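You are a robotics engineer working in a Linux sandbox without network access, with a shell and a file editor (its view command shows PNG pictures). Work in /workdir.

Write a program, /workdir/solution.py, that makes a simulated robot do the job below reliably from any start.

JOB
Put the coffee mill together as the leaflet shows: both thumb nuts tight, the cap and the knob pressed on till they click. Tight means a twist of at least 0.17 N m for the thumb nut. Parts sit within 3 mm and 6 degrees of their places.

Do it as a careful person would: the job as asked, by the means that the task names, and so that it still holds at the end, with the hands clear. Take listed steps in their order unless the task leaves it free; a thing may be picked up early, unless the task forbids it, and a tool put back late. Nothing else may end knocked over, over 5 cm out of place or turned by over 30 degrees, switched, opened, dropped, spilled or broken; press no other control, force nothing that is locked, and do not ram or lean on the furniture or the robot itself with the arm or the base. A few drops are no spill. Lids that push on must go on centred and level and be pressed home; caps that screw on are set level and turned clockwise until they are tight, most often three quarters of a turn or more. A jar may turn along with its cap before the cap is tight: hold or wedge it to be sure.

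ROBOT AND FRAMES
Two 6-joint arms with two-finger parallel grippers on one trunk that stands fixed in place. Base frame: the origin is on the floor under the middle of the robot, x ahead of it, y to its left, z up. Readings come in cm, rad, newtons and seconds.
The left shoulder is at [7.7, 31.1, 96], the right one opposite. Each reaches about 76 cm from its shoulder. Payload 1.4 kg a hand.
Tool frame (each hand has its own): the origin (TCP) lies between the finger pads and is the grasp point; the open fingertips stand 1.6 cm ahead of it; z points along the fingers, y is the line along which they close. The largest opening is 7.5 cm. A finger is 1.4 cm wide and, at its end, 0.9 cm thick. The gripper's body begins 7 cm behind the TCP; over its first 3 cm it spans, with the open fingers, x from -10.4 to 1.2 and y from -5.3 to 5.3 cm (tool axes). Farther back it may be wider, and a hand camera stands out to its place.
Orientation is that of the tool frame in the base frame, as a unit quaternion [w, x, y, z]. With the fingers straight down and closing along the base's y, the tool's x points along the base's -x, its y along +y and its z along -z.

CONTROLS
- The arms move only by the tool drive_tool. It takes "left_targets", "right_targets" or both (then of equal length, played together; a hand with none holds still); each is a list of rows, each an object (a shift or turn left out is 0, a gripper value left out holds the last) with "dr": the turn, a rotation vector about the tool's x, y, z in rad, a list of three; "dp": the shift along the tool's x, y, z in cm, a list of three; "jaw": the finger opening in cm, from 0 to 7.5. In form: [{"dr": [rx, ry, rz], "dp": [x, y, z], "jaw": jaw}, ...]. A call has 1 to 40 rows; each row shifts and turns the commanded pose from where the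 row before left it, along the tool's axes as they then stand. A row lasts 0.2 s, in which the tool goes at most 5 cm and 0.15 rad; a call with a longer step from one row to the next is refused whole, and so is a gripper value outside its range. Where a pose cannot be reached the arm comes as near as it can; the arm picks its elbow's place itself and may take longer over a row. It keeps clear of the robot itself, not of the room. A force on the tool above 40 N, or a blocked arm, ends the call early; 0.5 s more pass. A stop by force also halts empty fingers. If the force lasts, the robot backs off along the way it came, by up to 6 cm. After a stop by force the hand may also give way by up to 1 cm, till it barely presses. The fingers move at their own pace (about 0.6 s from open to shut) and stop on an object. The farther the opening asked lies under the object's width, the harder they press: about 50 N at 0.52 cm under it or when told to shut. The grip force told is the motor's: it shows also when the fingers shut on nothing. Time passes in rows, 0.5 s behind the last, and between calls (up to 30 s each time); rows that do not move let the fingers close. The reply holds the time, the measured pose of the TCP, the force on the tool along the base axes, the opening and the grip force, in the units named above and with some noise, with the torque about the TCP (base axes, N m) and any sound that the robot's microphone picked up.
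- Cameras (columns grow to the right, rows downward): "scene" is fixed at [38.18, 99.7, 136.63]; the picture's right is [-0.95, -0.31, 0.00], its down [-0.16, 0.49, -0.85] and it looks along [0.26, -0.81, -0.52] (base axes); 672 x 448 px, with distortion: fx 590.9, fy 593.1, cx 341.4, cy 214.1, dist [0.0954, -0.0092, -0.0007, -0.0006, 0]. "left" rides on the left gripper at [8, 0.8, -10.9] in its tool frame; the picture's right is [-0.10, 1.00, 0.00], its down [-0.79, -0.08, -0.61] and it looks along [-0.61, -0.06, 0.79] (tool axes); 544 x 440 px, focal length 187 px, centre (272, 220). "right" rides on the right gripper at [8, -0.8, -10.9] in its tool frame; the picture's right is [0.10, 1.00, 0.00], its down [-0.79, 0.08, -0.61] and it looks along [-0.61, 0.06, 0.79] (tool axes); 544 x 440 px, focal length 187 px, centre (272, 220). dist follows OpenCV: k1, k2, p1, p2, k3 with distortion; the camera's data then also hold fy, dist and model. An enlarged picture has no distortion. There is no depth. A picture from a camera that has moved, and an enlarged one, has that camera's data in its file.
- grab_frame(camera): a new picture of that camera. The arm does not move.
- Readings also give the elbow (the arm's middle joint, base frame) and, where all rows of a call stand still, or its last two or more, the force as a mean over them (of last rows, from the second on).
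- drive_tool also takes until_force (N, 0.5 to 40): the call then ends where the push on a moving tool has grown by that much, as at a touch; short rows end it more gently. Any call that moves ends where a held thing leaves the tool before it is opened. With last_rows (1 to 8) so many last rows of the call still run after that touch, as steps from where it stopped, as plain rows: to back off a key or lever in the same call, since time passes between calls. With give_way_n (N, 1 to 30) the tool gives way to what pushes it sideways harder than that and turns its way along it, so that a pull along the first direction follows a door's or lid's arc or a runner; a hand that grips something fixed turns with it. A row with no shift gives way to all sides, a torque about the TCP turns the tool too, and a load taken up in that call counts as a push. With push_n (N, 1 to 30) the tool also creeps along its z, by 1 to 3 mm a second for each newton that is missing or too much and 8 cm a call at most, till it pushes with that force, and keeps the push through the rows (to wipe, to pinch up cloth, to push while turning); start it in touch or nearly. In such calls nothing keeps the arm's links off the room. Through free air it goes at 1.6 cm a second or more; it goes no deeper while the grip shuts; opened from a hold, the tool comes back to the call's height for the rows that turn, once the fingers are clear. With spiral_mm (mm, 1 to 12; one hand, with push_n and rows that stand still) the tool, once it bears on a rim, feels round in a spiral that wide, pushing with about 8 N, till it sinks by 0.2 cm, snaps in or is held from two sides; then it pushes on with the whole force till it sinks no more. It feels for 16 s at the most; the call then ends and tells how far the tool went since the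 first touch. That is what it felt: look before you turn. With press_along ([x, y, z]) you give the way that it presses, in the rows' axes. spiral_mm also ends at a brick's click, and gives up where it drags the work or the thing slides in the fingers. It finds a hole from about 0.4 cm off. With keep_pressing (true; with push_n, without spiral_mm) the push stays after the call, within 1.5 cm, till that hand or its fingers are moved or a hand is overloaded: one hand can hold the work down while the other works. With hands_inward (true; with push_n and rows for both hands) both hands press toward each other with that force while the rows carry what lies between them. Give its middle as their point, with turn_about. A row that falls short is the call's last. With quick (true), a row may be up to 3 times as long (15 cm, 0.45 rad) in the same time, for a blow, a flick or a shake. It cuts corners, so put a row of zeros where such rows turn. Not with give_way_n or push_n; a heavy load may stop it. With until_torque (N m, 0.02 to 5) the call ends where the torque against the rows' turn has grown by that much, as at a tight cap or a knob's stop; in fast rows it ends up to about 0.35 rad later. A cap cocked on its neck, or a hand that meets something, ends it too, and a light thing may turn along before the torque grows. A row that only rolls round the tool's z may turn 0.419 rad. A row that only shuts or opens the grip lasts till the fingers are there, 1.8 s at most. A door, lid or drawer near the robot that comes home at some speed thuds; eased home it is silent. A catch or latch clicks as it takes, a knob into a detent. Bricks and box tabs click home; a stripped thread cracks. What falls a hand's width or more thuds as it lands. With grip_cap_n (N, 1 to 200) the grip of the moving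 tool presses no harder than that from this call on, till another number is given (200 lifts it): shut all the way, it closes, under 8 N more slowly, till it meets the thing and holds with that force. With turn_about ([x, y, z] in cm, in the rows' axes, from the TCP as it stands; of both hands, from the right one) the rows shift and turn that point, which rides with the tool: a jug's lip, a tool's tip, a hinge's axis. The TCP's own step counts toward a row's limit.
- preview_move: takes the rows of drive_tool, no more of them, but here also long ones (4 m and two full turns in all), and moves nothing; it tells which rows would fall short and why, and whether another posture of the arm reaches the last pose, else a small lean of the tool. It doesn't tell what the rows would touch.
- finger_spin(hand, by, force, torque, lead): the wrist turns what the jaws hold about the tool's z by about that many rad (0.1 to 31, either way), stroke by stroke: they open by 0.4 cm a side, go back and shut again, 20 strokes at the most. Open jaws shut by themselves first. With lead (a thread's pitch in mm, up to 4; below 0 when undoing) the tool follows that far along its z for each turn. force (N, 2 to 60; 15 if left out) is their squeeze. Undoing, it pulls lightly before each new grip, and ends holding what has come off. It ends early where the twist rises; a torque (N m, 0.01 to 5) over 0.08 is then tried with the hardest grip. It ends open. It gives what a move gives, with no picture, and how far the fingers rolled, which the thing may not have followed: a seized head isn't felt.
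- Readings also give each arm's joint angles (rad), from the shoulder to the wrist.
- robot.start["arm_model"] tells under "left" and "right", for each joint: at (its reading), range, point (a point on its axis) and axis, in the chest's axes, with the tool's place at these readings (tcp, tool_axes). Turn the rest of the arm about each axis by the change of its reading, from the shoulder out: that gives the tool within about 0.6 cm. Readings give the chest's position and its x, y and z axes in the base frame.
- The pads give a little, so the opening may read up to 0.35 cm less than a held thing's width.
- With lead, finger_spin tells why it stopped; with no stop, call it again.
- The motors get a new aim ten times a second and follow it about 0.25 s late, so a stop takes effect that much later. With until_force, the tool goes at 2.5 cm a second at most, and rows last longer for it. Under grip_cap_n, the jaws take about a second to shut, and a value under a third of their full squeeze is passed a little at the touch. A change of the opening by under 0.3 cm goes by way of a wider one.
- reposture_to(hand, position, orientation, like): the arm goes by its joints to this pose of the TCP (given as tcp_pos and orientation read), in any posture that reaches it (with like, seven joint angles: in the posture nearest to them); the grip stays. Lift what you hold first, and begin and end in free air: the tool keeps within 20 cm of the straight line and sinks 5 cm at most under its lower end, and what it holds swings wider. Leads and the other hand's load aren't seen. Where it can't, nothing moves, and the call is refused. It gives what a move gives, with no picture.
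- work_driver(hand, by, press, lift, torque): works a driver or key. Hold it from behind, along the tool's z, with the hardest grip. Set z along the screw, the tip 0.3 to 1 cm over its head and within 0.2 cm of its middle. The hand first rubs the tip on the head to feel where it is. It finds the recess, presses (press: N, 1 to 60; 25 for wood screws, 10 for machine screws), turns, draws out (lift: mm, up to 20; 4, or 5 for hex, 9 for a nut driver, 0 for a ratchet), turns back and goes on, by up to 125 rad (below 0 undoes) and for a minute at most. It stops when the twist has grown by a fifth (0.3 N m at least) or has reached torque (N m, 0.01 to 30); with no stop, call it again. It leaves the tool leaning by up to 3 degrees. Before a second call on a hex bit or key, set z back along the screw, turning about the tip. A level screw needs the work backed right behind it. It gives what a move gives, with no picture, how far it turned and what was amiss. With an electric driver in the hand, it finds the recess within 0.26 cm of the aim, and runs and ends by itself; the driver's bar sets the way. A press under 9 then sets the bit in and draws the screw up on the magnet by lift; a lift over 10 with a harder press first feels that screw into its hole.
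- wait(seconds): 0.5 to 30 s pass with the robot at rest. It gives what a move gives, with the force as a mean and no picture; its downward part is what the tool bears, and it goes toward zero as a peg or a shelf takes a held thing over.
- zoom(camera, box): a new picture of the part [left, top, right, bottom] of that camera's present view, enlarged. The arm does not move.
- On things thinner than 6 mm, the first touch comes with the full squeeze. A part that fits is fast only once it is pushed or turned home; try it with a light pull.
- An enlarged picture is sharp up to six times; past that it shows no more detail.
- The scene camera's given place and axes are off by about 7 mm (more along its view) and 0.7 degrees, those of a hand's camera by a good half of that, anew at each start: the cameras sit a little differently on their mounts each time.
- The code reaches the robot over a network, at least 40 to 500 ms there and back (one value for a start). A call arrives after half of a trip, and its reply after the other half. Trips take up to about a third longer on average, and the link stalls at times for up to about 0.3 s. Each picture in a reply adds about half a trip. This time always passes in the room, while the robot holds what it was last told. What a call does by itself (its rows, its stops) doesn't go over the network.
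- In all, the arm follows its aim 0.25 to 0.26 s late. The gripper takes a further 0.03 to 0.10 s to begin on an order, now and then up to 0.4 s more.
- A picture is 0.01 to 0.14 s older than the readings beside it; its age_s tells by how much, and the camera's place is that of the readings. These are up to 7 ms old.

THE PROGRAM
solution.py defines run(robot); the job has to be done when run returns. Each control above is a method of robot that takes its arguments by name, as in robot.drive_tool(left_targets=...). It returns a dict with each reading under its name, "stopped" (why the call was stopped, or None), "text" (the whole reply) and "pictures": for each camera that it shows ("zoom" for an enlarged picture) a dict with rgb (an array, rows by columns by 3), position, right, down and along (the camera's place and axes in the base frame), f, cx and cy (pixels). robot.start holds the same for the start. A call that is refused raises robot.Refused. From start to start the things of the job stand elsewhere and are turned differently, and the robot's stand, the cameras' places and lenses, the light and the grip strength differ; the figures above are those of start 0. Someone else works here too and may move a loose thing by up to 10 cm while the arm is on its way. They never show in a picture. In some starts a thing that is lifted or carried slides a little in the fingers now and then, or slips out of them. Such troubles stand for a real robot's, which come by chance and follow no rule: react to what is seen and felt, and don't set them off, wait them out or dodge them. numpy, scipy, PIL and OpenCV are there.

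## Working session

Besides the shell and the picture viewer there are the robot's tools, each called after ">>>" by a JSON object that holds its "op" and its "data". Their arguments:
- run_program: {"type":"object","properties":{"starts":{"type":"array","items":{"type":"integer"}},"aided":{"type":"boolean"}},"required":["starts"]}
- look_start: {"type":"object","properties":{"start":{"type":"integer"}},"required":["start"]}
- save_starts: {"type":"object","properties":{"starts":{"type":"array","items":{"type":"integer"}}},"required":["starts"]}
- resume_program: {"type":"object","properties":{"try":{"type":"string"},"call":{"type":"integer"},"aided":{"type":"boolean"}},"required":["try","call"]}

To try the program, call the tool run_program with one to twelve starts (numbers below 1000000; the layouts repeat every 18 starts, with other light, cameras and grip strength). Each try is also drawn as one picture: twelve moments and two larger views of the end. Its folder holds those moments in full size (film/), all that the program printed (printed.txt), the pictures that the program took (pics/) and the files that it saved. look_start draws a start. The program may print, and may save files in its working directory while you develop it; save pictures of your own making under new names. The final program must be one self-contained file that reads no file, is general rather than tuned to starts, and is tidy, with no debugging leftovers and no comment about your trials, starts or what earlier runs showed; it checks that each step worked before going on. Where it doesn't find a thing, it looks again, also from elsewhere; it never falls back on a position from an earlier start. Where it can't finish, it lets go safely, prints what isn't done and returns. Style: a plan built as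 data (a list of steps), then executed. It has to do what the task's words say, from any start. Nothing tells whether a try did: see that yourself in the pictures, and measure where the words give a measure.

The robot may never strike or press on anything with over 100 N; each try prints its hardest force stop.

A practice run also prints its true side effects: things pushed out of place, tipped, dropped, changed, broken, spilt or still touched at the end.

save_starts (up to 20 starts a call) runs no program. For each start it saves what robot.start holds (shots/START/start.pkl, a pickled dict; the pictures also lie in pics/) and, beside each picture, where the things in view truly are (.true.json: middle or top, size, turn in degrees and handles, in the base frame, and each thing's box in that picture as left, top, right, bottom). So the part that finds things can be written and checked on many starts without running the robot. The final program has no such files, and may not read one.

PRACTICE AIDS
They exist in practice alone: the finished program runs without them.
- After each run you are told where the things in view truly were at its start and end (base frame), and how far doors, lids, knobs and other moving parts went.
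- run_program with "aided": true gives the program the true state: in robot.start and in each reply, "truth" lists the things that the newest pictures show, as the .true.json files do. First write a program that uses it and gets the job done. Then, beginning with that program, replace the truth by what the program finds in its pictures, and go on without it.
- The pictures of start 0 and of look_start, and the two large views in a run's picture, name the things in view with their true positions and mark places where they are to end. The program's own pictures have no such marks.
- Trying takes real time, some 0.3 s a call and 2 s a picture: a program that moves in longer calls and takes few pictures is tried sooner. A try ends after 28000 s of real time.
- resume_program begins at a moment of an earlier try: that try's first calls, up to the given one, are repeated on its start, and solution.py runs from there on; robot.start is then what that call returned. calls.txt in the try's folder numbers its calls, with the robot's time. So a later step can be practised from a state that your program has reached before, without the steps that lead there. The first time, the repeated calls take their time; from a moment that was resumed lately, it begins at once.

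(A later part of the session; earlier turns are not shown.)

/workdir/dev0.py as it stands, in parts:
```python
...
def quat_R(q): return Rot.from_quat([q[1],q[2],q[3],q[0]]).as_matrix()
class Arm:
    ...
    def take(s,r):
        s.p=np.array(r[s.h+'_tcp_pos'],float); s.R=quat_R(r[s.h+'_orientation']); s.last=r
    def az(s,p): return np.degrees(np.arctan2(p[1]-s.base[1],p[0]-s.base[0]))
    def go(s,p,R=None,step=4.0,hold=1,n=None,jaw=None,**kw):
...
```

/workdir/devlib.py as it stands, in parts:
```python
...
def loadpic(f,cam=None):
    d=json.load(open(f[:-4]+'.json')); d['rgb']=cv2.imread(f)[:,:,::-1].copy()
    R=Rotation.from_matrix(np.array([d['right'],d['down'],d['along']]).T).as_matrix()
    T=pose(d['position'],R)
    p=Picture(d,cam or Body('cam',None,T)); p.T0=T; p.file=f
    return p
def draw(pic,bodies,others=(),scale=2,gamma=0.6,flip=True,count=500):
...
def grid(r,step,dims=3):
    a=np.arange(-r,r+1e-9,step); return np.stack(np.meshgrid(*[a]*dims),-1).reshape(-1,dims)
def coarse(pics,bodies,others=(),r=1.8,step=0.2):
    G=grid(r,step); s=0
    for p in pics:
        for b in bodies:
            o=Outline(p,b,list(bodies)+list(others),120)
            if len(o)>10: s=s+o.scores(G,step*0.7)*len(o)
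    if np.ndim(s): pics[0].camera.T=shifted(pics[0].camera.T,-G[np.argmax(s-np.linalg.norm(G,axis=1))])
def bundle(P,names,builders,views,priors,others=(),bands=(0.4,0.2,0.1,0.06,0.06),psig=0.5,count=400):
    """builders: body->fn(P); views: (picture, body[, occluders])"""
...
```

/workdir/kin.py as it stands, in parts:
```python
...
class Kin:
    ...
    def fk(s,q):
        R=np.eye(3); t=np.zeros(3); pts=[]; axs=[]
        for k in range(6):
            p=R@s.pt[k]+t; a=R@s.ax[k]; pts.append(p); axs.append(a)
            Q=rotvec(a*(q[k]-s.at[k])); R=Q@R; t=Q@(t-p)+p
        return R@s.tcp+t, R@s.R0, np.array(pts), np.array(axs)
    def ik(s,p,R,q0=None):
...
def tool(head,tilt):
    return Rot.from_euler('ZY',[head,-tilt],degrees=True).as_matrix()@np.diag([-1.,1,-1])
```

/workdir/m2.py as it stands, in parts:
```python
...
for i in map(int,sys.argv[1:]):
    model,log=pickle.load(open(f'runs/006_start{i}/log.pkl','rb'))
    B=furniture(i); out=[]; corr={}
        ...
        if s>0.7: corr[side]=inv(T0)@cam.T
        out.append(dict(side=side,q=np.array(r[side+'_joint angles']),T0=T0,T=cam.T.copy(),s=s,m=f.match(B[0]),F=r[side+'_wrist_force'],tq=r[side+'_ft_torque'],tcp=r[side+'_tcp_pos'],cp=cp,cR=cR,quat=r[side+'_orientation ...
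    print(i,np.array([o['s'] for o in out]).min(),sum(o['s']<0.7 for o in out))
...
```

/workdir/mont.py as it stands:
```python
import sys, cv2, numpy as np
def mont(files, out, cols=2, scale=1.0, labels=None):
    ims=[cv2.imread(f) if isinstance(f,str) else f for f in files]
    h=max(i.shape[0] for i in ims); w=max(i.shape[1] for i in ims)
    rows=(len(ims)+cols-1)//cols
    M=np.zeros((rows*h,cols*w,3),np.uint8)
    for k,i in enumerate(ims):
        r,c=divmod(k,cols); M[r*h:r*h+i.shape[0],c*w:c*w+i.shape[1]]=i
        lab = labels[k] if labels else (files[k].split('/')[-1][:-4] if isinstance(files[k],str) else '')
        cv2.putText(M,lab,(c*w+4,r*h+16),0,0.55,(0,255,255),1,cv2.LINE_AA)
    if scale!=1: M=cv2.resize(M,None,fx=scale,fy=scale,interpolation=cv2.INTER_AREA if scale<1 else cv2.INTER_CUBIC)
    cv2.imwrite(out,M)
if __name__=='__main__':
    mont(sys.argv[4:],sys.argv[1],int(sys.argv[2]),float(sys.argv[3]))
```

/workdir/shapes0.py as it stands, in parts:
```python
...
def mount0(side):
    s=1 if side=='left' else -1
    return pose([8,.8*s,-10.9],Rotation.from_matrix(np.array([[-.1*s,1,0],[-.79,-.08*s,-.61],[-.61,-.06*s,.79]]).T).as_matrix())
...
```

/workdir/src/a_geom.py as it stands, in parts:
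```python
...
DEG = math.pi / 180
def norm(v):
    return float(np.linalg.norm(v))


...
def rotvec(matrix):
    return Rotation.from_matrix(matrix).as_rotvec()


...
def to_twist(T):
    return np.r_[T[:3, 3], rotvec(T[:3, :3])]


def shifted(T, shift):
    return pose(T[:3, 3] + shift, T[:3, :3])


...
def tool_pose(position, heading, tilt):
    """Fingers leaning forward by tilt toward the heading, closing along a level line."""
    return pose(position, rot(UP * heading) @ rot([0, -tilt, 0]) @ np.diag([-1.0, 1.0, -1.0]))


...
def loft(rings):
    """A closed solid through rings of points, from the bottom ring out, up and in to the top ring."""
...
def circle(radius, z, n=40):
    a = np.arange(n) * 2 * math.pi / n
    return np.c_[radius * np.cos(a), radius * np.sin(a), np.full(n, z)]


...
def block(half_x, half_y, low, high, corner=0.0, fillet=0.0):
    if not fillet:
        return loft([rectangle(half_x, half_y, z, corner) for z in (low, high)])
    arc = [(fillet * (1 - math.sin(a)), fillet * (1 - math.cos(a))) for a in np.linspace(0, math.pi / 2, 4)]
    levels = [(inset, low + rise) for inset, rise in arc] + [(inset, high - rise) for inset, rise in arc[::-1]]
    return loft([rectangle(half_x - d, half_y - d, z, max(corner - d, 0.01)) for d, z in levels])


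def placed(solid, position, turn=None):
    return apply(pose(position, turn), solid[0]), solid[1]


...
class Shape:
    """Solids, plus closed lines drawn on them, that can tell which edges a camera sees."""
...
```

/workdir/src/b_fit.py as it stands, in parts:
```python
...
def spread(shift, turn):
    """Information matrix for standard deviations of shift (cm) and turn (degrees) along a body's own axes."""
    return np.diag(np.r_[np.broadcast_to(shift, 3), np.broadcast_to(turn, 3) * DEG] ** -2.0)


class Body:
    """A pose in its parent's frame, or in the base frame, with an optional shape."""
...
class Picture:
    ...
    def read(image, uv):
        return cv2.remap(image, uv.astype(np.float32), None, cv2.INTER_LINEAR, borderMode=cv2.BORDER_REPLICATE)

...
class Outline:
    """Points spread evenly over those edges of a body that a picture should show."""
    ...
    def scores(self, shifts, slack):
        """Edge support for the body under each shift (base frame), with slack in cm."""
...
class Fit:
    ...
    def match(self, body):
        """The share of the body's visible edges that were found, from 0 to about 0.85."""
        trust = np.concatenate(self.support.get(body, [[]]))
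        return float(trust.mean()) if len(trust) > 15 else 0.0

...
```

```bash
cd /workdir && export OMP_NUM_THREADS=1 && cat > shapes2.py <<'E'
from shapes1 import *
G=dict(a0=.15,d0=-.75,o0=.2,z1=-.75,a1=.12,b1=.1,d1=-2.3,o1=.72,p1=.72,i1=.06,z2=-5.4,a2=.1,b2=.5,d2=-5.6,o2=2.2,p2=1.5,i2=.35,b3=.6,d3=-7.,o3=2.3,t0=1.6)
if os.path.exists('/workdir/G1.pkl'): G.update(pickle.load(open('/workdir/G1.pkl','rb')))
def finger_solid(p,s):
    rings=[[[p['b3'],p['i2'],-6.6],[p['b3'],p['o3'],-6.6],[p['d3'],p['p2'],-6.6],[p['d3'],p['i2'],-6.6]],
      [[p['a2'],p['i2'],p['z2']],[p['b2'],p['o2'],p['z2']],[p['d2'],p['p2'],p['z2']],[p['d2'],p['i2'],p['z2']]],
      [[p['a1'],p['i1'],p['z1']],[p['b1'],p['o1'],p['z1']],[p['d1'],p['p1'],p['z1']],[p['d1'],p['i1'],p['z1']]],
      [[p['a0'],0,1.6],[p['a0'],p['o0'],1.6],[p['d0'],p['o0'],p['t0']],[p['d0'],0,p['t0']]]]
    r=np.array(rings)*[1,s,1]
    return loft(r[:,::s])
_c={}
def fingers_at(jaw):
    if jaw not in _c: _c[jaw]=lambda p:Shape([placed(finger_solid(p,s),(0,s*jaw/2,0)) for s in (1,-1)],crease=130*DEG)
    return _c[jaw]
RACK=Shape([placed(block(5,6,-10,-5.6),(-3.5,0,0))])
E
cat > m9.py <<'E'
from shapes2 import *
pri={};BL={};views=[];show=[]
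def add(files,side,jaws,t=None,sig=(.5,.3)):
    cam=Body('cam',None,mount0(side)); pri[cam]=(cam.T.copy(),spread(*sig)); vs=[]
    for f,j in zip(files,jaws):
        p=loadpic(f,cam); b=Body('f',fingers_at(j)(G)); BL[b]=fingers_at(j); vs.append((p,b,[Body('r',RACK)]))
    s=sum(Outline(p,b,o,150).scores(grid(1.2,.15),.1) for p,b,o in vs if len(Outline(p,b,o,150))>20)
    cam.T=shifted(cam.T,-grid(1.2,.15)[np.argmax(s)])
    f=Fit([v[:2] for v in vs],{cam:pri[cam]},[Body('r',RACK)],width=.3)
    print(files[0][-30:],(cam.T-mount0(side))[:3,3],[round(f.match(v[1]),2) for v in vs][:4])
    views.extend(vs); return cam,vs
d='runs/005_start0/pics/'
cL,v=add([d+k+'_zoom.png' for k in '006 007 009 010 013 014'.split()],'left',[7.5,7.5,4,4,2,2]); show+=v[:1]+v[4:5]
cR,v=add([d+k+'_zoom.png' for k in '021 026'.split()]+[d+'023_right.png',d+'028_right.png']+['runs/004_start0/pics/%s_zoom.png'%k for k in ('083','088','129')],'right',[7.5]*7); show+=v[1:2]
c,v=add(['runs/004_start5/pics/%s_zoom.png'%k for k in ('007','013','053','063','070')],'left',[7.5]*5); show+=v[2:3]
c,v=add(['runs/004_start5/pics/%s_zoom.png'%k for k in ('078','084','125')],'right',[7.5]*3)
for i in range(1,18):
    if i==5: continue
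    for side in ('left','right'): add(glob.glob(f'shots/{i}/pics/*{side}.png'),side,[7.5])
for ks,T in ((('021','022'),tool_pose([47.8,6.2,96.05],-60*DEG,40*DEG)),(('026','027'),tool_pose([46.3,6,95.7],-15*DEG,40*DEG))):
    ps=[loadpic(d+k+'_zoom.png') for k in ks]; cam=Body('cam',None,inv(T)@ps[0].T0)
    b=Body('f',fingers_at(3)(G)); BL[b]=fingers_at(3); hand=Body('h',fingers_at(7.5)(G),inv(cR.T),cam)
    for p in ps: p.camera=cam
    pri[cam]=(cam.T.copy(),spread(2,4))
    coarse(ps,[b],[hand],r=3,step=.2)
    Fit([(p,b) for p in ps],{cam:pri[cam]},[hand],width=.8)
    views+=[(p,b,[hand,Body('r',RACK)]) for p in ps]; show.append(views[-2])
bundle(G,[k for k in G],BL,views,pri,bands=(.4,.25,.12,.06,.06),psig=.4,count=250)
pickle.dump(G,open('G1.pkl','wb'))
E=np.array([to_twist(inv(e[0])@c.T) for c,e in pri.items()])[:-2]; print(E.mean(0),E.std(0))
mont([draw(p,[b],o,1.2,.5) for p,b,o in show],'v/a.png',3,1)
E
time python m9.py | tail -22
```

```text
shots/8/pics/000_left.png [ 0.05 -0.28 -0.23] [0.78]
shots/8/pics/000_right.png [ 0.52 -0.03 -0.65] [0.74]
shots/9/pics/000_left.png [-0.02 -0.01 -0.34] [0.75]
shots/9/pics/000_right.png [ 0.4  -0.33 -0.43] [0.77]
shots/10/pics/000_left.png [-0.23  0.07  0.11] [0.73]
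shots/10/pics/000_right.png [ 0.2  -0.22 -0.68] [0.73]
shots/11/pics/000_left.png [-0.51  0.31 -0.49] [0.71]
shots/11/pics/000_right.png [ 0.08 -0.02 -0.7 ] [0.77]
shots/12/pics/000_left.png [ 0.55  0.09 -0.93] [0.77]
shots/12/pics/000_right.png [ 0.23  0.08 -0.58] [0.77]
shots/13/pics/000_left.png [-0.68 -0.17 -0.1 ] [0.75]
shots/13/pics/000_right.png [-0.19  0.36 -0.51] [0.78]
shots/14/pics/000_left.png [0.14 0.41 0.21] [0.76]
shots/14/pics/000_right.png [-0.57  0.27 -0.28] [0.75]
shots/15/pics/000_left.png [-0.55 -0.02  0.29] [0.71]
shots/15/pics/000_right.png [-0.56 -0.62  0.02] [0.72]
shots/16/pics/000_left.png [-0.04 -0.38 -0.4 ] [0.8]
shots/16/pics/000_right.png [-0.58  0.37 -0.14] [0.74]
shots/17/pics/000_left.png [ 0.15  0.2  -1.01] [0.7]
shots/17/pics/000_right.png [-0.68 -0.09 -0.19] [0.74]
a0=0.501(71), d0=-0.673(71), o0=0.285(5), z1=-1.155(19), a1=1.120(71), b1=0.591(71), d1=-2.963(73), o1=0.709(8), p1=0.320(19), i1=0.048(5), z2=-4.565(100), a2=-0.496(115), b2=0.568(72), d2=-5.764(111), o2=2.160(44), p2=1.307(49), i2=0.470(33), b3=0.655(108), d3=-7.131(110), o3=2.856(122), t0=1.580(18)
[ 0.03  0.01 -0.   -0.   -0.   -0.  ] [0.26 0.27 0.53 0.   0.   0.  ]
real	0m15.299s
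user	0m13.602s
sys	0m1.672s
```

View /workdir/v/a.png

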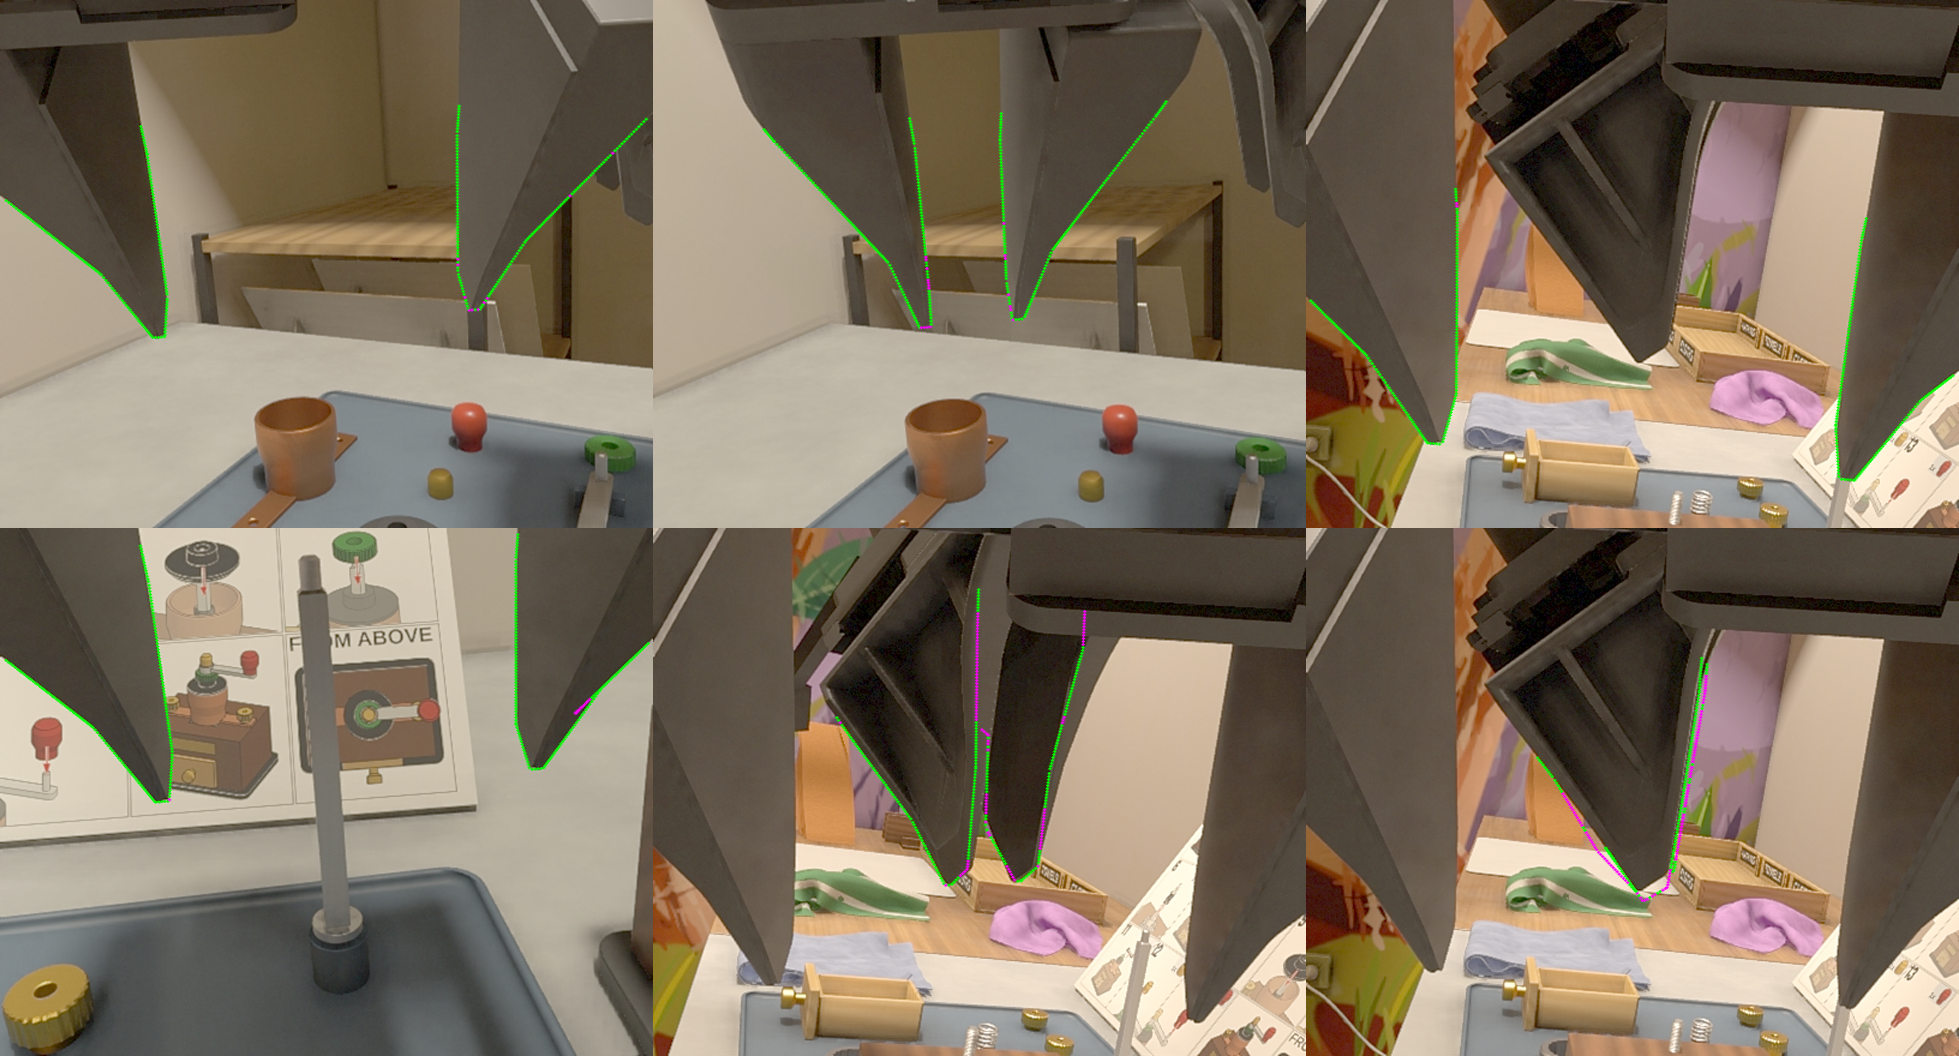

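```bash
cd /workdir && export OMP_NUM_THREADS=1 && python - <<'E'
import re,pickle
s=open('shapes2.py').read()
s=s.replace("def finger_solid(p,s):\n","def finger_solid(p,s):\n    p=dict(p,a1=p['b1'],a2=p['b2'],b3=p['b2'],o3=p['o2']+.15,p1=p['o1'],p2=p['o2']*.6)\n")
open('shapes2.py','w').write(s)
G=pickle.load(open('G1.pkl','rb')); G.update(z2=-5.4,o2=2.3,d2=-6.3,b2=.6,b1=.6); pickle.dump(G,open('G1.pkl','wb'))
s=open('m9.py').read().replace("[k for k in G]","'a0 d0 o0 z1 b1 d1 o1 i1 b2 d2 o2 i2 t0'.split()")
open('m9.py','w').write(s)
E
python m9.py | tail -2; python m9.py | tail -2
```

```text
a0=0.528(74), d0=-0.644(74), o0=0.285(5), z1=-1.069(19), b1=0.559(74), d1=-3.008(76), o1=0.737(7), i1=0.073(4), b2=0.591(76), d2=-6.982(91), o2=2.515(25), i2=0.553(36), t0=1.579(14)
[ 0.03 -0.02 -0.01 -0.   -0.   -0.  ] [0.26 0.27 0.53 0.   0.   0.  ]
a0=0.517(75), d0=-0.651(75), o0=0.285(5), z1=-1.064(18), b1=0.545(75), d1=-3.014(77), o1=0.739(7), i1=0.072(4), b2=0.568(77), d2=-7.041(92), o2=2.530(25), i2=0.582(37), t0=1.580(14)
[ 0.03 -0.01 -0.   -0.   -0.   -0.  ] [0.26 0.27 0.53 0.   0.   0.  ]
```

View /workdir/v/a.png

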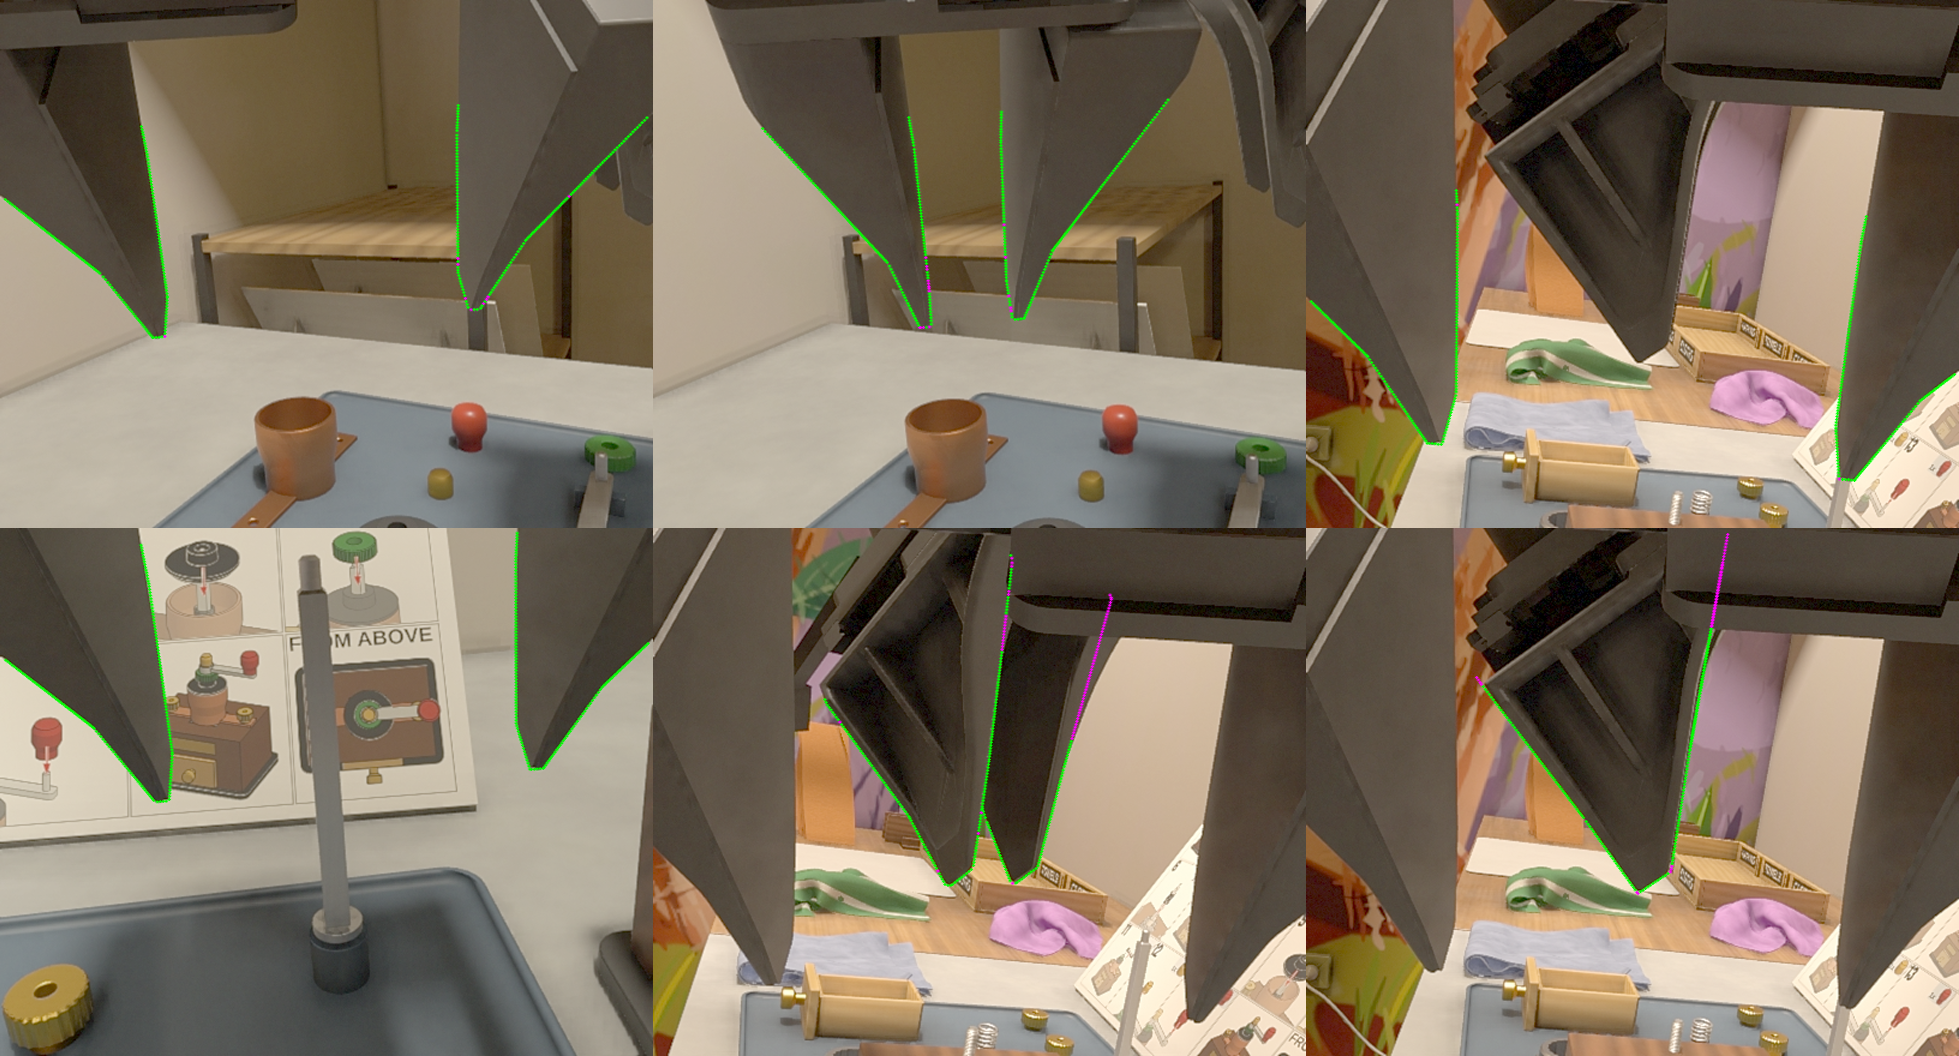

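```bash
cd /workdir && export OMP_NUM_THREADS=1 && cat runs/005_start0/pics/023_right.json; echo; cat > m10.py <<'E'
from devlib import *
from dev0 import quat_R, Kin
import matplotlib; matplotlib.use('Agg'); import matplotlib.pyplot as plt
fig,ax=plt.subplots(2,6,figsize=(20,7))
for i in (0,1,2,4,6,9,12,15):
    model,log=pickle.load(open(f'runs/006_start{i}/log.pkl','rb'))
    last={}
    for h,r,pic,cp,cR in log:
        K=Kin(model[h],np.array([0,0,96.])); q=np.array(r[h+'_joint angles'])[[0,1,3,4,5,6]]
        p,R,pts,axs=K.fk(q); J=np.r_[np.cross(axs,p-pts).T,axs.T]
        pr=np.array(r[h+'_tcp_pos']); Rr=quat_R(r[h+'_orientation'])
        e=np.linalg.solve(J,np.r_[cp-pr,rotvec(cR@Rr.T)])
        if h in last:
            dq=q+e-last[h]; small=np.abs(dq).max()<.12
            for j in range(6): ax[int(small),j].plot(dq[j]/DEG,e[j]/DEG,'.',color='rb'[h=='left'])
        last[h]=q+e
        if i==0 and len(last)==1: print((p-pr),rotvec(R@Rr.T)/DEG)
for a in ax.ravel(): a.grid()
plt.tight_layout(); plt.savefig('v/a.png',dpi=80)
E
python m10.py | head -8
```

```text
{"position": [39.73, -20.87, 99.08], "right": [-0.955, 0.2856, -0.0792], "down": [-0.0379, 0.1475, 0.9883], "along": [0.2939, 0.9469, -0.1301], "f": 186.8, "cx": 272.0, "cy": 220.0, "age_s": 0.045}Traceback (most recent call last):
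  File "/workdir/m10.py", line 3, in <module>
    import matplotlib; matplotlib.use('Agg'); import matplotlib.pyplot as plt
    ^^^^^^^^^^^^^^^^^
ModuleNotFoundError: No module named 'matplotlib'
```

```bash
cd /workdir && export OMP_NUM_THREADS=1 && cat > plot.py <<'E'
import cv2,numpy as np
COL=[(0,0,220),(220,80,0),(0,150,0),(160,0,160),(0,150,200),(80,80,80),(150,150,0)]
def plot(series,title='',w=330,h=260,line=False):
    im=np.full((h,w,3),255,np.uint8)
    X=np.concatenate([np.ravel(s[0]) for s in series]); Y=np.concatenate([np.ravel(s[1]) for s in series])
    x0,x1,y0,y1=X.min(),X.max()+1e-9,Y.min(),Y.max()+1e-9
    f=lambda x,y:(int(40+(x-x0)/(x1-x0)*(w-50)),int(h-20-(y-y0)/(y1-y0)*(h-45)))
    def ticks(a,b):
        s=10**np.floor(np.log10((b-a)/3)); s*=[1,2,5][int(np.searchsorted([6,14],(b-a)/s))]; return np.arange(np.ceil(a/s),np.floor(b/s)+1)*s
    for t in ticks(x0,x1): cv2.line(im,f(t,y0),f(t,y1),(220,)*3); cv2.putText(im,'%g'%round(t,6),(f(t,y0)[0]-8,h-5),0,.35,(0,0,0))
    for t in ticks(y0,y1): cv2.line(im,f(x0,t),f(x1,t),(220,)*3); cv2.putText(im,'%g'%round(t,6),(2,f(x0,t)[1]+3),0,.35,(0,0,0))
    for k,(x,y) in enumerate(series):
        P=[f(a,b) for a,b in zip(x,y)]
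        for p in P: cv2.circle(im,p,2,COL[k%7],-1)
        if line: cv2.polylines(im,[np.array(P)],False,COL[k%7],1,cv2.LINE_AA)
    cv2.putText(im,title,(45,14),0,.45,(0,0,0),1,cv2.LINE_AA)
    return im
def sheet(ims,cols,out='/workdir/v/a.png'):
    ims=ims+[np.full_like(ims[0],255)]*(-len(ims)%cols)
    cv2.imwrite(out,np.vstack([np.hstack(ims[k:k+cols]) for k in range(0,len(ims),cols)]))
E
cat > m10.py <<'E'
from devlib import *
from dev0 import quat_R, Kin
from plot import *
D={0:[],1:[]}
for i in (0,1,2,4,6,9,12,15):
    model,log=pickle.load(open(f'runs/006_start{i}/log.pkl','rb'))
    last={}; rows={0:[],1:[]}
    for h,r,pic,cp,cR in log:
        K=Kin(model[h],np.array([0,0,96.])); q=np.array(r[h+'_joint angles'])[[0,1,3,4,5,6]]
        p,R,pts,axs=K.fk(q); J=np.r_[np.cross(axs,p-pts).T,axs.T]
        pr=np.array(r[h+'_tcp_pos']); Rr=quat_R(r[h+'_orientation'])
        e=np.linalg.solve(J,np.r_[cp-pr,rotvec(cR@Rr.T)])
        if h in last:
            dq=q+e-last[h]; small=np.abs(dq).max()<.12
            rows[int(small)].append(np.r_[dq,e]/DEG)
        last[h]=q+e
        if i==0 and len(last)==1: print((p-pr),rotvec(R@Rr.T)/DEG)
    for k in rows: D[k].append(np.array(rows[k]))
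sheet([plot([(d[:,j],d[:,6+j]) for d in D[k]],f'joint {j}') for k in (0,1) for j in range(6)],6)
E
python m10.py | head -6
```

```text
[ 0.    0.02 -0.01] [-0.05 -0.02  0.07]
[-0.03  0.01 -0.01] [-0.09  0.02 -0.01]
[ 0.01 -0.01 -0.02] [ 0.   -0.04  0.13]
[-0.03 -0.08 -0.  ] [ 0.   0.1 -0.1]
[ 0.01 -0.03  0.  ] [-0.07  0.06 -0.01]
[0.02 0.02 0.03] [-0.06 -0.07 -0.03]
```

View /workdir/v/a.png

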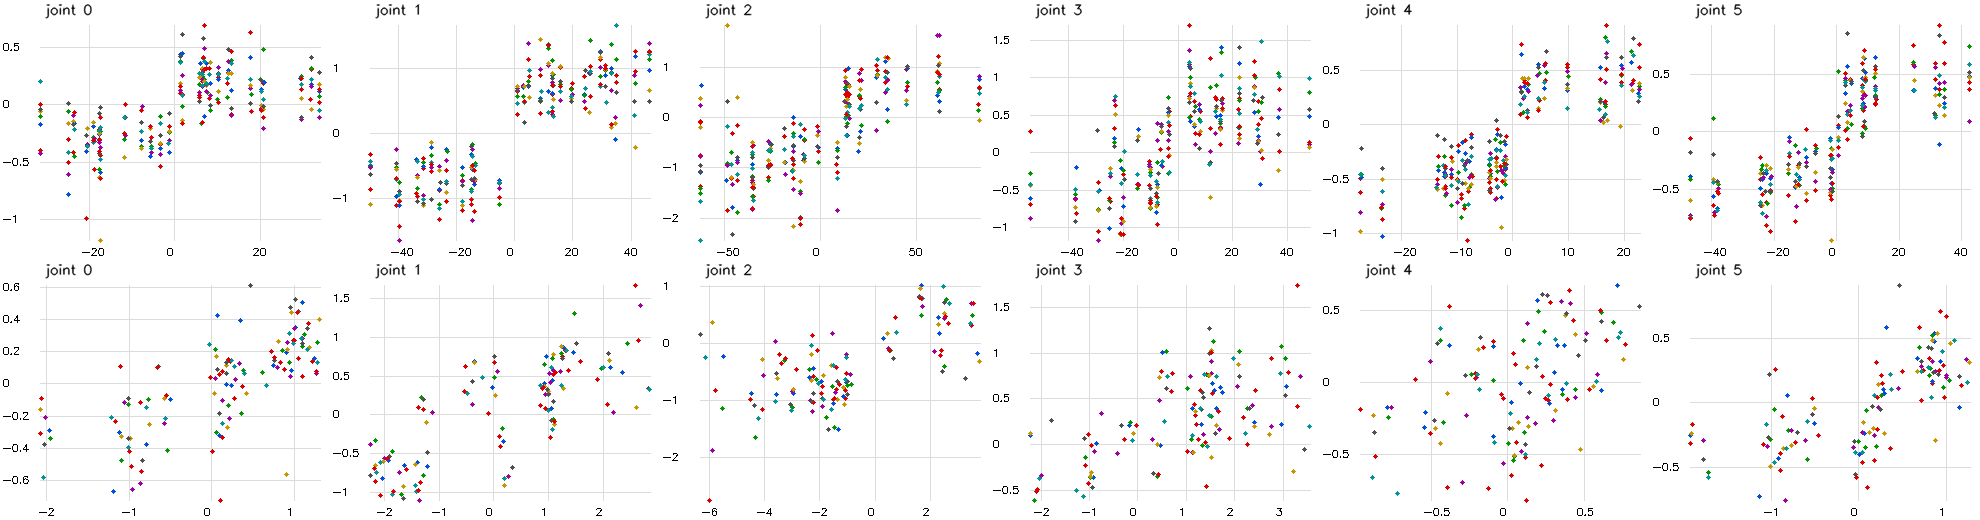

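```bash
cd /workdir && cat > solution.py <<'E'
import sys; sys.path.insert(0,'/workdir')
from dev0 import *
import pickle, io, contextlib
def run(robot):
    L=Arm(robot,'left'); K=L.K; log=[]
    with contextlib.redirect_stdout(io.StringIO()):
        L.go([35,35,98],tool(0,20)); L.go([50,14,95],tool(-20,35))
    q0,_=K.ik(L.cp,L.cR)
    p0,R0,_,_=K.fk(q0); off=L.cp-p0
    def send(tag,dqs,hold=0):
        rows=[]
        for dq in dqs:
            p,R,_,_=K.fk(q0+np.radians(dq)); p=p+off
            rows.append(dict(dp=(L.cR.T@(p-L.cp)).tolist(),dr=Rot.from_matrix(L.cR.T@R).as_rotvec().tolist())); L.cp,L.cR=p,R
        r=robot.drive_tool(left_targets=rows+[dict(dp=[0,0,0])]*hold)
        log.append((tag,np.array(dqs[-1]),{k:v for k,v in r.items() if k.startswith('left') or k in('clock','stopped')}))
    one=np.ones(6)
    send('a',[-1.5*one]); 
    for x in np.arange(-.6,1.6,.08): send('up',[x*one])
    for x in np.arange(1.6,-1.4,-.1): send('down',[x*one])
    for n in (1,3,10):
        for rep in range(4):
            send('away',[-1.2*one,-2*one]); send(f'n{n}',[(-2+3*(k+1)/n)*one for k in range(n)])
    for k in range(3): send('still',[one])
    amp=np.array([.4,1,1,.8,.6,.6])
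    for per in (1,2):
      for rep in range(5):
        send('away',[(-1)**rep*2*one]); send(f'dither{per}',[(-1)**k*amp*a for k,a in enumerate(np.linspace(2.2,.6,12)) for _ in range(per)]+[0*one])
    pickle.dump((robot.start['arm_model'],q0,off,log),open('log.pkl','wb'))
E
```

```text
(no output)
```

>>> {"op": "run_program", "data": {"starts": [0,1,2]}}

```text
start 0: the program crashed; ended at 57 s after 63 calls; force stops 0; side effects: none; picture: runs/007_start0/film.png
truly, at the start (base frame, cm): coffee mill middle [51.6, 11.5, 79.6], turned -89.0 degrees; grounds cup middle [48.3, 44.3, 76.6], turned -88.0 degrees; mill spindle middle [67.1, 31.5, 81.4], turned -88.0 degrees; cone burr middle [57.6, 31.1, 76.3], turned -88.0 degrees; coil spring middle [59.3, 40.2, 75.7], turned -88.0 degrees; ring burr middle [47.6, 30.8, 76.0], turned -88.0 degrees; bean hopper middle [63.6, -16.3, 77.2], turned -91.0 degrees; hopper cover middle [53.7, -11.2, 75.5], turned -91.0 degrees; setting ring middle [43.5, -27.2, 75.1], turned -91.0 degrees; mill crank middle [43.6, -17.5, 76.8], turned -91.0 degrees; thumb nut middle [65.6, 46.9, 75.3], turned -88.0 degrees; thumb nut middle [65.8, 40.4, 75.3], turned -88.0 degrees; spindle cap middle [53.6, -18.7, 75.3], turned -91.0 degrees; crank knob middle [53.5, -25.7, 76.3], turned -91.0 degrees; duster middle [47.4, 62.4, 74.7]; burr tray middle [55.8, 38.1, 75.1], turned -88.0 degrees
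truly, at the end (base frame, cm): coffee mill middle [51.6, 11.5, 79.6], turned -89.0 degrees; grounds cup middle [48.3, 44.3, 76.6], turned -88.0 degrees; mill spindle middle [67.1, 31.5, 81.4], turned -88.0 degrees; cone burr middle [57.6, 31.1, 76.3], turned -88.0 degrees; coil spring middle [59.3, 40.2, 75.7], turned -88.0 degrees; ring burr middle [47.6, 30.8, 76.0], turned -88.0 degrees; bean hopper middle [63.6, -16.3, 77.2], turned -91.0 degrees; hopper cover middle [53.7, -11.2, 75.5], turned -91.0 degrees; setting ring middle [43.5, -27.2, 75.1], turned -91.0 degrees; mill crank middle [43.6, -17.5, 76.8], turned -91.0 degrees; thumb nut middle [65.6, 46.9, 75.3], turned -88.0 degrees; thumb nut middle [65.8, 40.4, 75.3], turned -88.0 degrees; spindle cap middle [53.6, -18.7, 75.3], turned -91.0 degrees; crank knob middle [53.5, -25.7, 76.3], turned -91.0 degrees; burr tray middle [55.8, 38.1, 75.1], turned -88.0 degrees; crank tray middle [53.6, -18.2, 74.9], turned -91.0 degrees
Traceback (most recent call last):
  File "solution.py", line 23, in run
    send('away',[-1.2*one,-2*one]); send(f'n{n}',[(-2+3*(k+1)/n)*one for k in range(n)])
                                    ~~~~^^^^^^^^^^^^^^^^^^^^^^^^^^^^^^^^^^^^^^^^^^^^^^^^
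  File "solution.py", line 15, in send
    r=robot.drive_tool(left_targets=rows+[dict(dp=[0,0,0])]*hold)
Refused: row 1 steps farther than a row can; nothing moved

start 1: the program crashed; ended at 57 s after 63 calls; force stops 0; side effects: none; picture: runs/007_start1/film.png
truly, at the start (base frame, cm): coffee mill middle [54.9, 15.1, 79.6], turned -83.0 degrees; grounds cup middle [46.3, 46.3, 76.6], turned -88.0 degrees; mill spindle middle [65.2, 33.5, 81.4], turned -88.0 degrees; cone burr middle [55.7, 33.2, 76.3], turned -88.0 degrees; coil spring middle [57.3, 42.2, 75.7], turned -88.0 degrees; ring burr middle [45.7, 32.7, 76.0], turned -88.0 degrees; bean hopper middle [64.0, -13.4, 77.2], turned -84.0 degrees; hopper cover middle [53.5, -9.4, 75.5], turned -84.0 degrees; setting ring middle [45.2, -26.6, 75.1], turned -84.0 degrees; mill crank middle [44.2, -16.9, 76.8], turned -84.0 degrees; thumb nut middle [63.6, 49.0, 75.3], turned -88.0 degrees; thumb nut middle [63.8, 42.5, 75.3], turned -88.0 degrees; spindle cap middle [54.3, -16.9, 75.3], turned -84.0 degrees; crank knob middle [55.0, -23.9, 76.3], turned -84.0 degrees; duster middle [47.4, 62.4, 74.7]; burr tray middle [53.9, 40.1, 75.1], turned -88.0 degrees
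truly, at the end (base frame, cm): coffee mill middle [54.9, 15.1, 79.6], turned -83.0 degrees; grounds cup middle [46.3, 46.3, 76.6], turned -88.0 degrees; mill spindle middle [65.2, 33.5, 81.4], turned -88.0 degrees; cone burr middle [55.7, 33.2, 76.3], turned -88.0 degrees; coil spring middle [57.3, 42.2, 75.7], turned -88.0 degrees; ring burr middle [45.7, 32.7, 76.0], turned -88.0 degrees; bean hopper middle [64.0, -13.4, 77.2], turned -84.0 degrees; hopper cover middle [53.5, -9.4, 75.5], turned -84.0 degrees; setting ring middle [45.2, -26.6, 75.1], turned -84.0 degrees; mill crank middle [44.2, -16.9, 76.8], turned -84.0 degrees; thumb nut middle [63.6, 49.0, 75.3], turned -88.0 degrees; thumb nut middle [63.8, 42.5, 75.3], turned -88.0 degrees; spindle cap middle [54.3, -16.9, 75.3], turned -84.0 degrees; crank knob middle [55.0, -23.9, 76.3], turned -84.0 degrees; burr tray middle [53.9, 40.1, 75.1], turned -88.0 degrees; crank tray middle [54.2, -16.4, 74.9], turned -84.0 degrees
Traceback (most recent call last):
  File "solution.py", line 23, in run
    send('away',[-1.2*one,-2*one]); send(f'n{n}',[(-2+3*(k+1)/n)*one for k in range(n)])
                                    ~~~~^^^^^^^^^^^^^^^^^^^^^^^^^^^^^^^^^^^^^^^^^^^^^^^^
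  File "solution.py", line 15, in send
    r=robot.drive_tool(left_targets=rows+[dict(dp=[0,0,0])]*hold)
Refused: row 1 steps farther than a row can; nothing moved

start 2: the program crashed; ended at 59 s after 63 calls; force stops 0; side effects: none; picture: runs/007_start2/film.png
truly, at the start (base frame, cm): coffee mill middle [51.9, 13.8, 79.6], turned -100.0 degrees; grounds cup middle [43.6, 45.3, 76.6], turned -91.0 degrees; mill spindle middle [61.6, 31.3, 81.4], turned -91.0 degrees; cone burr middle [52.1, 31.6, 76.3], turned -91.0 degrees; coil spring middle [54.3, 40.5, 75.7], turned -91.0 degrees; ring burr middle [42.1, 31.8, 76.0], turned -91.0 degrees; bean hopper middle [60.1, -15.5, 77.2], turned -90.0 degrees; hopper cover middle [50.1, -10.6, 75.5], turned -90.0 degrees; setting ring middle [40.1, -26.8, 75.1], turned -90.0 degrees; mill crank middle [40.1, -17.1, 76.8], turned -90.0 degrees; thumb nut middle [61.0, 46.9, 75.3], turned -91.0 degrees; thumb nut middle [60.8, 40.4, 75.3], turned -91.0 degrees; spindle cap middle [50.1, -18.1, 75.3], turned -90.0 degrees; crank knob middle [50.1, -25.1, 76.3], turned -90.0 degrees; duster middle [42.4, 62.4, 74.7]; burr tray middle [50.8, 38.6, 75.1], turned -91.0 degrees
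truly, at the end (base frame, cm): coffee mill middle [51.9, 13.8, 79.6], turned -100.0 degrees; grounds cup middle [43.6, 45.3, 76.6], turned -91.0 degrees; mill spindle middle [61.6, 31.3, 81.4], turned -91.0 degrees; cone burr middle [52.1, 31.6, 76.3], turned -91.0 degrees; coil spring middle [54.3, 40.5, 75.7], turned -91.0 degrees; ring burr middle [42.1, 31.8, 76.0], turned -91.0 degrees; bean hopper middle [60.1, -15.5, 77.2], turned -90.0 degrees; hopper cover middle [50.1, -10.6, 75.5], turned -90.0 degrees; setting ring middle [40.1, -26.8, 75.1], turned -90.0 degrees; mill crank middle [40.1, -17.1, 76.8], turned -90.0 degrees; thumb nut middle [61.0, 46.9, 75.3], turned -91.0 degrees; thumb nut middle [60.8, 40.4, 75.3], turned -91.0 degrees; spindle cap middle [50.1, -18.1, 75.3], turned -90.0 degrees; crank knob middle [50.1, -25.1, 76.3], turned -90.0 degrees; burr tray middle [50.8, 38.6, 75.1], turned -91.0 degrees; crank tray middle [50.1, -17.6, 74.9], turned -90.0 degrees
Traceback (most recent call last):
  File "solution.py", line 23, in run
    send('away',[-1.2*one,-2*one]); send(f'n{n}',[(-2+3*(k+1)/n)*one for k in range(n)])
                                    ~~~~^^^^^^^^^^^^^^^^^^^^^^^^^^^^^^^^^^^^^^^^^^^^^^^^
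  File "solution.py", line 15, in send
    r=robot.drive_tool(left_targets=rows+[dict(dp=[0,0,0])]*hold)
Refused: row 1 steps farther than a row can; nothing moved
```

```bash
cd /workdir && python - <<'E'
s=open('solution.py').read()
s=s.replace("one=np.ones(6)","one=np.array([1,1,1,1,1,1.])")
s=s.replace("for n in (1,3,10):","for n in (2,4,12):").replace("send('away',[-1.2*one,-2*one])","send('away',[-.5*one,-2*one])")
s=s.replace("amp=np.array([.4,1,1,.8,.6,.6])","amp=np.array([.3,.8,.8,.5,.4,.4])").replace("send('away',[(-1)**rep*2*one])","send('away',[0*one,(-1)**rep*1.6*one,(-1)**rep*.5*one*0+(-1)**rep*1.6*one])")
s=s.replace("""            rows.append(dict(dp=(L.cR.T@(p-L.cp)).tolist(),dr=Rot.from_matrix(L.cR.T@R).as_rotvec().tolist())); L.cp,L.cR=p,R
""","""            rv=Rot.from_matrix(L.cR.T@R).as_rotvec(); n=int(max(np.linalg.norm(rv)/.145,np.linalg.norm(p-L.cp)/4.9))+1; d=(p-L.cp)/n
            for k in range(n): rows.append(dict(dp=(L.cR.T@d).tolist(),dr=(rv/n).tolist())); L.cR=L.cR@Rot.from_rotvec(rv/n).as_matrix()
            L.cp,L.cR=p,R
""")
open('solution.py','w').write(s)
E
```

```text
(no output)
```

>>> {"op": "run_program", "data": {"starts": [0,1]}}

```text
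start 0: the program ran to its end; ended at 159 s after 108 calls; force stops 0; side effects: none; picture: runs/008_start0/film.png
truly, at the start (base frame, cm): coffee mill middle [51.6, 11.5, 79.6], turned -89.0 degrees; grounds cup middle [48.3, 44.3, 76.6], turned -88.0 degrees; mill spindle middle [67.1, 31.5, 81.4], turned -88.0 degrees; cone burr middle [57.6, 31.1, 76.3], turned -88.0 degrees; coil spring middle [59.3, 40.2, 75.7], turned -88.0 degrees; ring burr middle [47.6, 30.8, 76.0], turned -88.0 degrees; bean hopper middle [63.6, -16.3, 77.2], turned -91.0 degrees; hopper cover middle [53.7, -11.2, 75.5], turned -91.0 degrees; setting ring middle [43.5, -27.2, 75.1], turned -91.0 degrees; mill crank middle [43.6, -17.5, 76.8], turned -91.0 degrees; thumb nut middle [65.6, 46.9, 75.3], turned -88.0 degrees; thumb nut middle [65.8, 40.4, 75.3], turned -88.0 degrees; spindle cap middle [53.6, -18.7, 75.3], turned -91.0 degrees; crank knob middle [53.5, -25.7, 76.3], turned -91.0 degrees; duster middle [47.4, 62.4, 74.7]; burr tray middle [55.8, 38.1, 75.1], turned -88.0 degrees
truly, at the end (base frame, cm): coffee mill middle [51.6, 11.5, 79.6], turned -89.0 degrees; grounds cup middle [48.3, 44.3, 76.6], turned -88.0 degrees; mill spindle middle [67.1, 31.5, 81.4], turned -88.0 degrees; cone burr middle [57.6, 31.1, 76.3], turned -88.0 degrees; coil spring middle [59.3, 40.2, 75.7], turned -88.0 degrees; ring burr middle [47.6, 30.8, 76.0], turned -88.0 degrees; bean hopper middle [63.6, -16.3, 77.2], turned -91.0 degrees; hopper cover middle [53.7, -11.2, 75.5], turned -91.0 degrees; setting ring middle [43.5, -27.2, 75.1], turned -91.0 degrees; mill crank middle [43.6, -17.5, 76.8], turned -91.0 degrees; thumb nut middle [65.6, 46.9, 75.3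], turned -88.0 degrees; thumb nut middle [65.8, 40.4, 75.3], turned -88.0 degrees; spindle cap middle [53.6, -18.7, 75.3], turned -91.0 degrees; crank knob middle [53.5, -25.7, 76.3], turned -91.0 degrees; burr tray middle [55.8, 38.1, 75.1], turned -88.0 degrees; crank tray middle [53.6, -18.2, 74.9], turned -91.0 degrees

start 1: the program ran to its end; ended at 160 s after 108 calls; force stops 0; side effects: none; picture: runs/008_start1/film.png
truly, at the start (base frame, cm): coffee mill middle [54.9, 15.1, 79.6], turned -83.0 degrees; grounds cup middle [46.3, 46.3, 76.6], turned -88.0 degrees; mill spindle middle [65.2, 33.5, 81.4], turned -88.0 degrees; cone burr middle [55.7, 33.2, 76.3], turned -88.0 degrees; coil spring middle [57.3, 42.2, 75.7], turned -88.0 degrees; ring burr middle [45.7, 32.7, 76.0], turned -88.0 degrees; bean hopper middle [64.0, -13.4, 77.2], turned -84.0 degrees; hopper cover middle [53.5, -9.4, 75.5], turned -84.0 degrees; setting ring middle [45.2, -26.6, 75.1], turned -84.0 degrees; mill crank middle [44.2, -16.9, 76.8], turned -84.0 degrees; thumb nut middle [63.6, 49.0, 75.3], turned -88.0 degrees; thumb nut middle [63.8, 42.5, 75.3], turned -88.0 degrees; spindle cap middle [54.3, -16.9, 75.3], turned -84.0 degrees; crank knob middle [55.0, -23.9, 76.3], turned -84.0 degrees; duster middle [47.4, 62.4, 74.7]; burr tray middle [53.9, 40.1, 75.1], turned -88.0 degrees
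truly, at the end (base frame, cm): coffee mill middle [54.9, 15.1, 79.6], turned -83.0 degrees; grounds cup middle [46.3, 46.3, 76.6], turned -88.0 degrees; mill spindle middle [65.2, 33.5, 81.4], turned -88.0 degrees; cone burr middle [55.7, 33.2, 76.3], turned -88.0 degrees; coil spring middle [57.3, 42.2, 75.7], turned -88.0 degrees; ring burr middle [45.7, 32.7, 76.0], turned -88.0 degrees; bean hopper middle [64.0, -13.4, 77.2], turned -84.0 degrees; hopper cover middle [53.5, -9.4, 75.5], turned -84.0 degrees; setting ring middle [45.2, -26.6, 75.1], turned -84.0 degrees; mill crank middle [44.2, -16.9, 76.8], turned -84.0 degrees; thumb nut middle [63.6, 49.0, 75.3], turned -88.0 degrees; thumb nut middle [63.8, 42.5, 75.3], turned -88.0 degrees; spindle cap middle [54.3, -16.9, 75.3], turned -84.0 degrees; crank knob middle [55.0, -23.9, 76.3], turned -84.0 degrees; burr tray middle [53.9, 40.1, 75.1], turned -88.0 degrees; crank tray middle [54.2, -16.4, 74.9], turned -84.0 degrees
```

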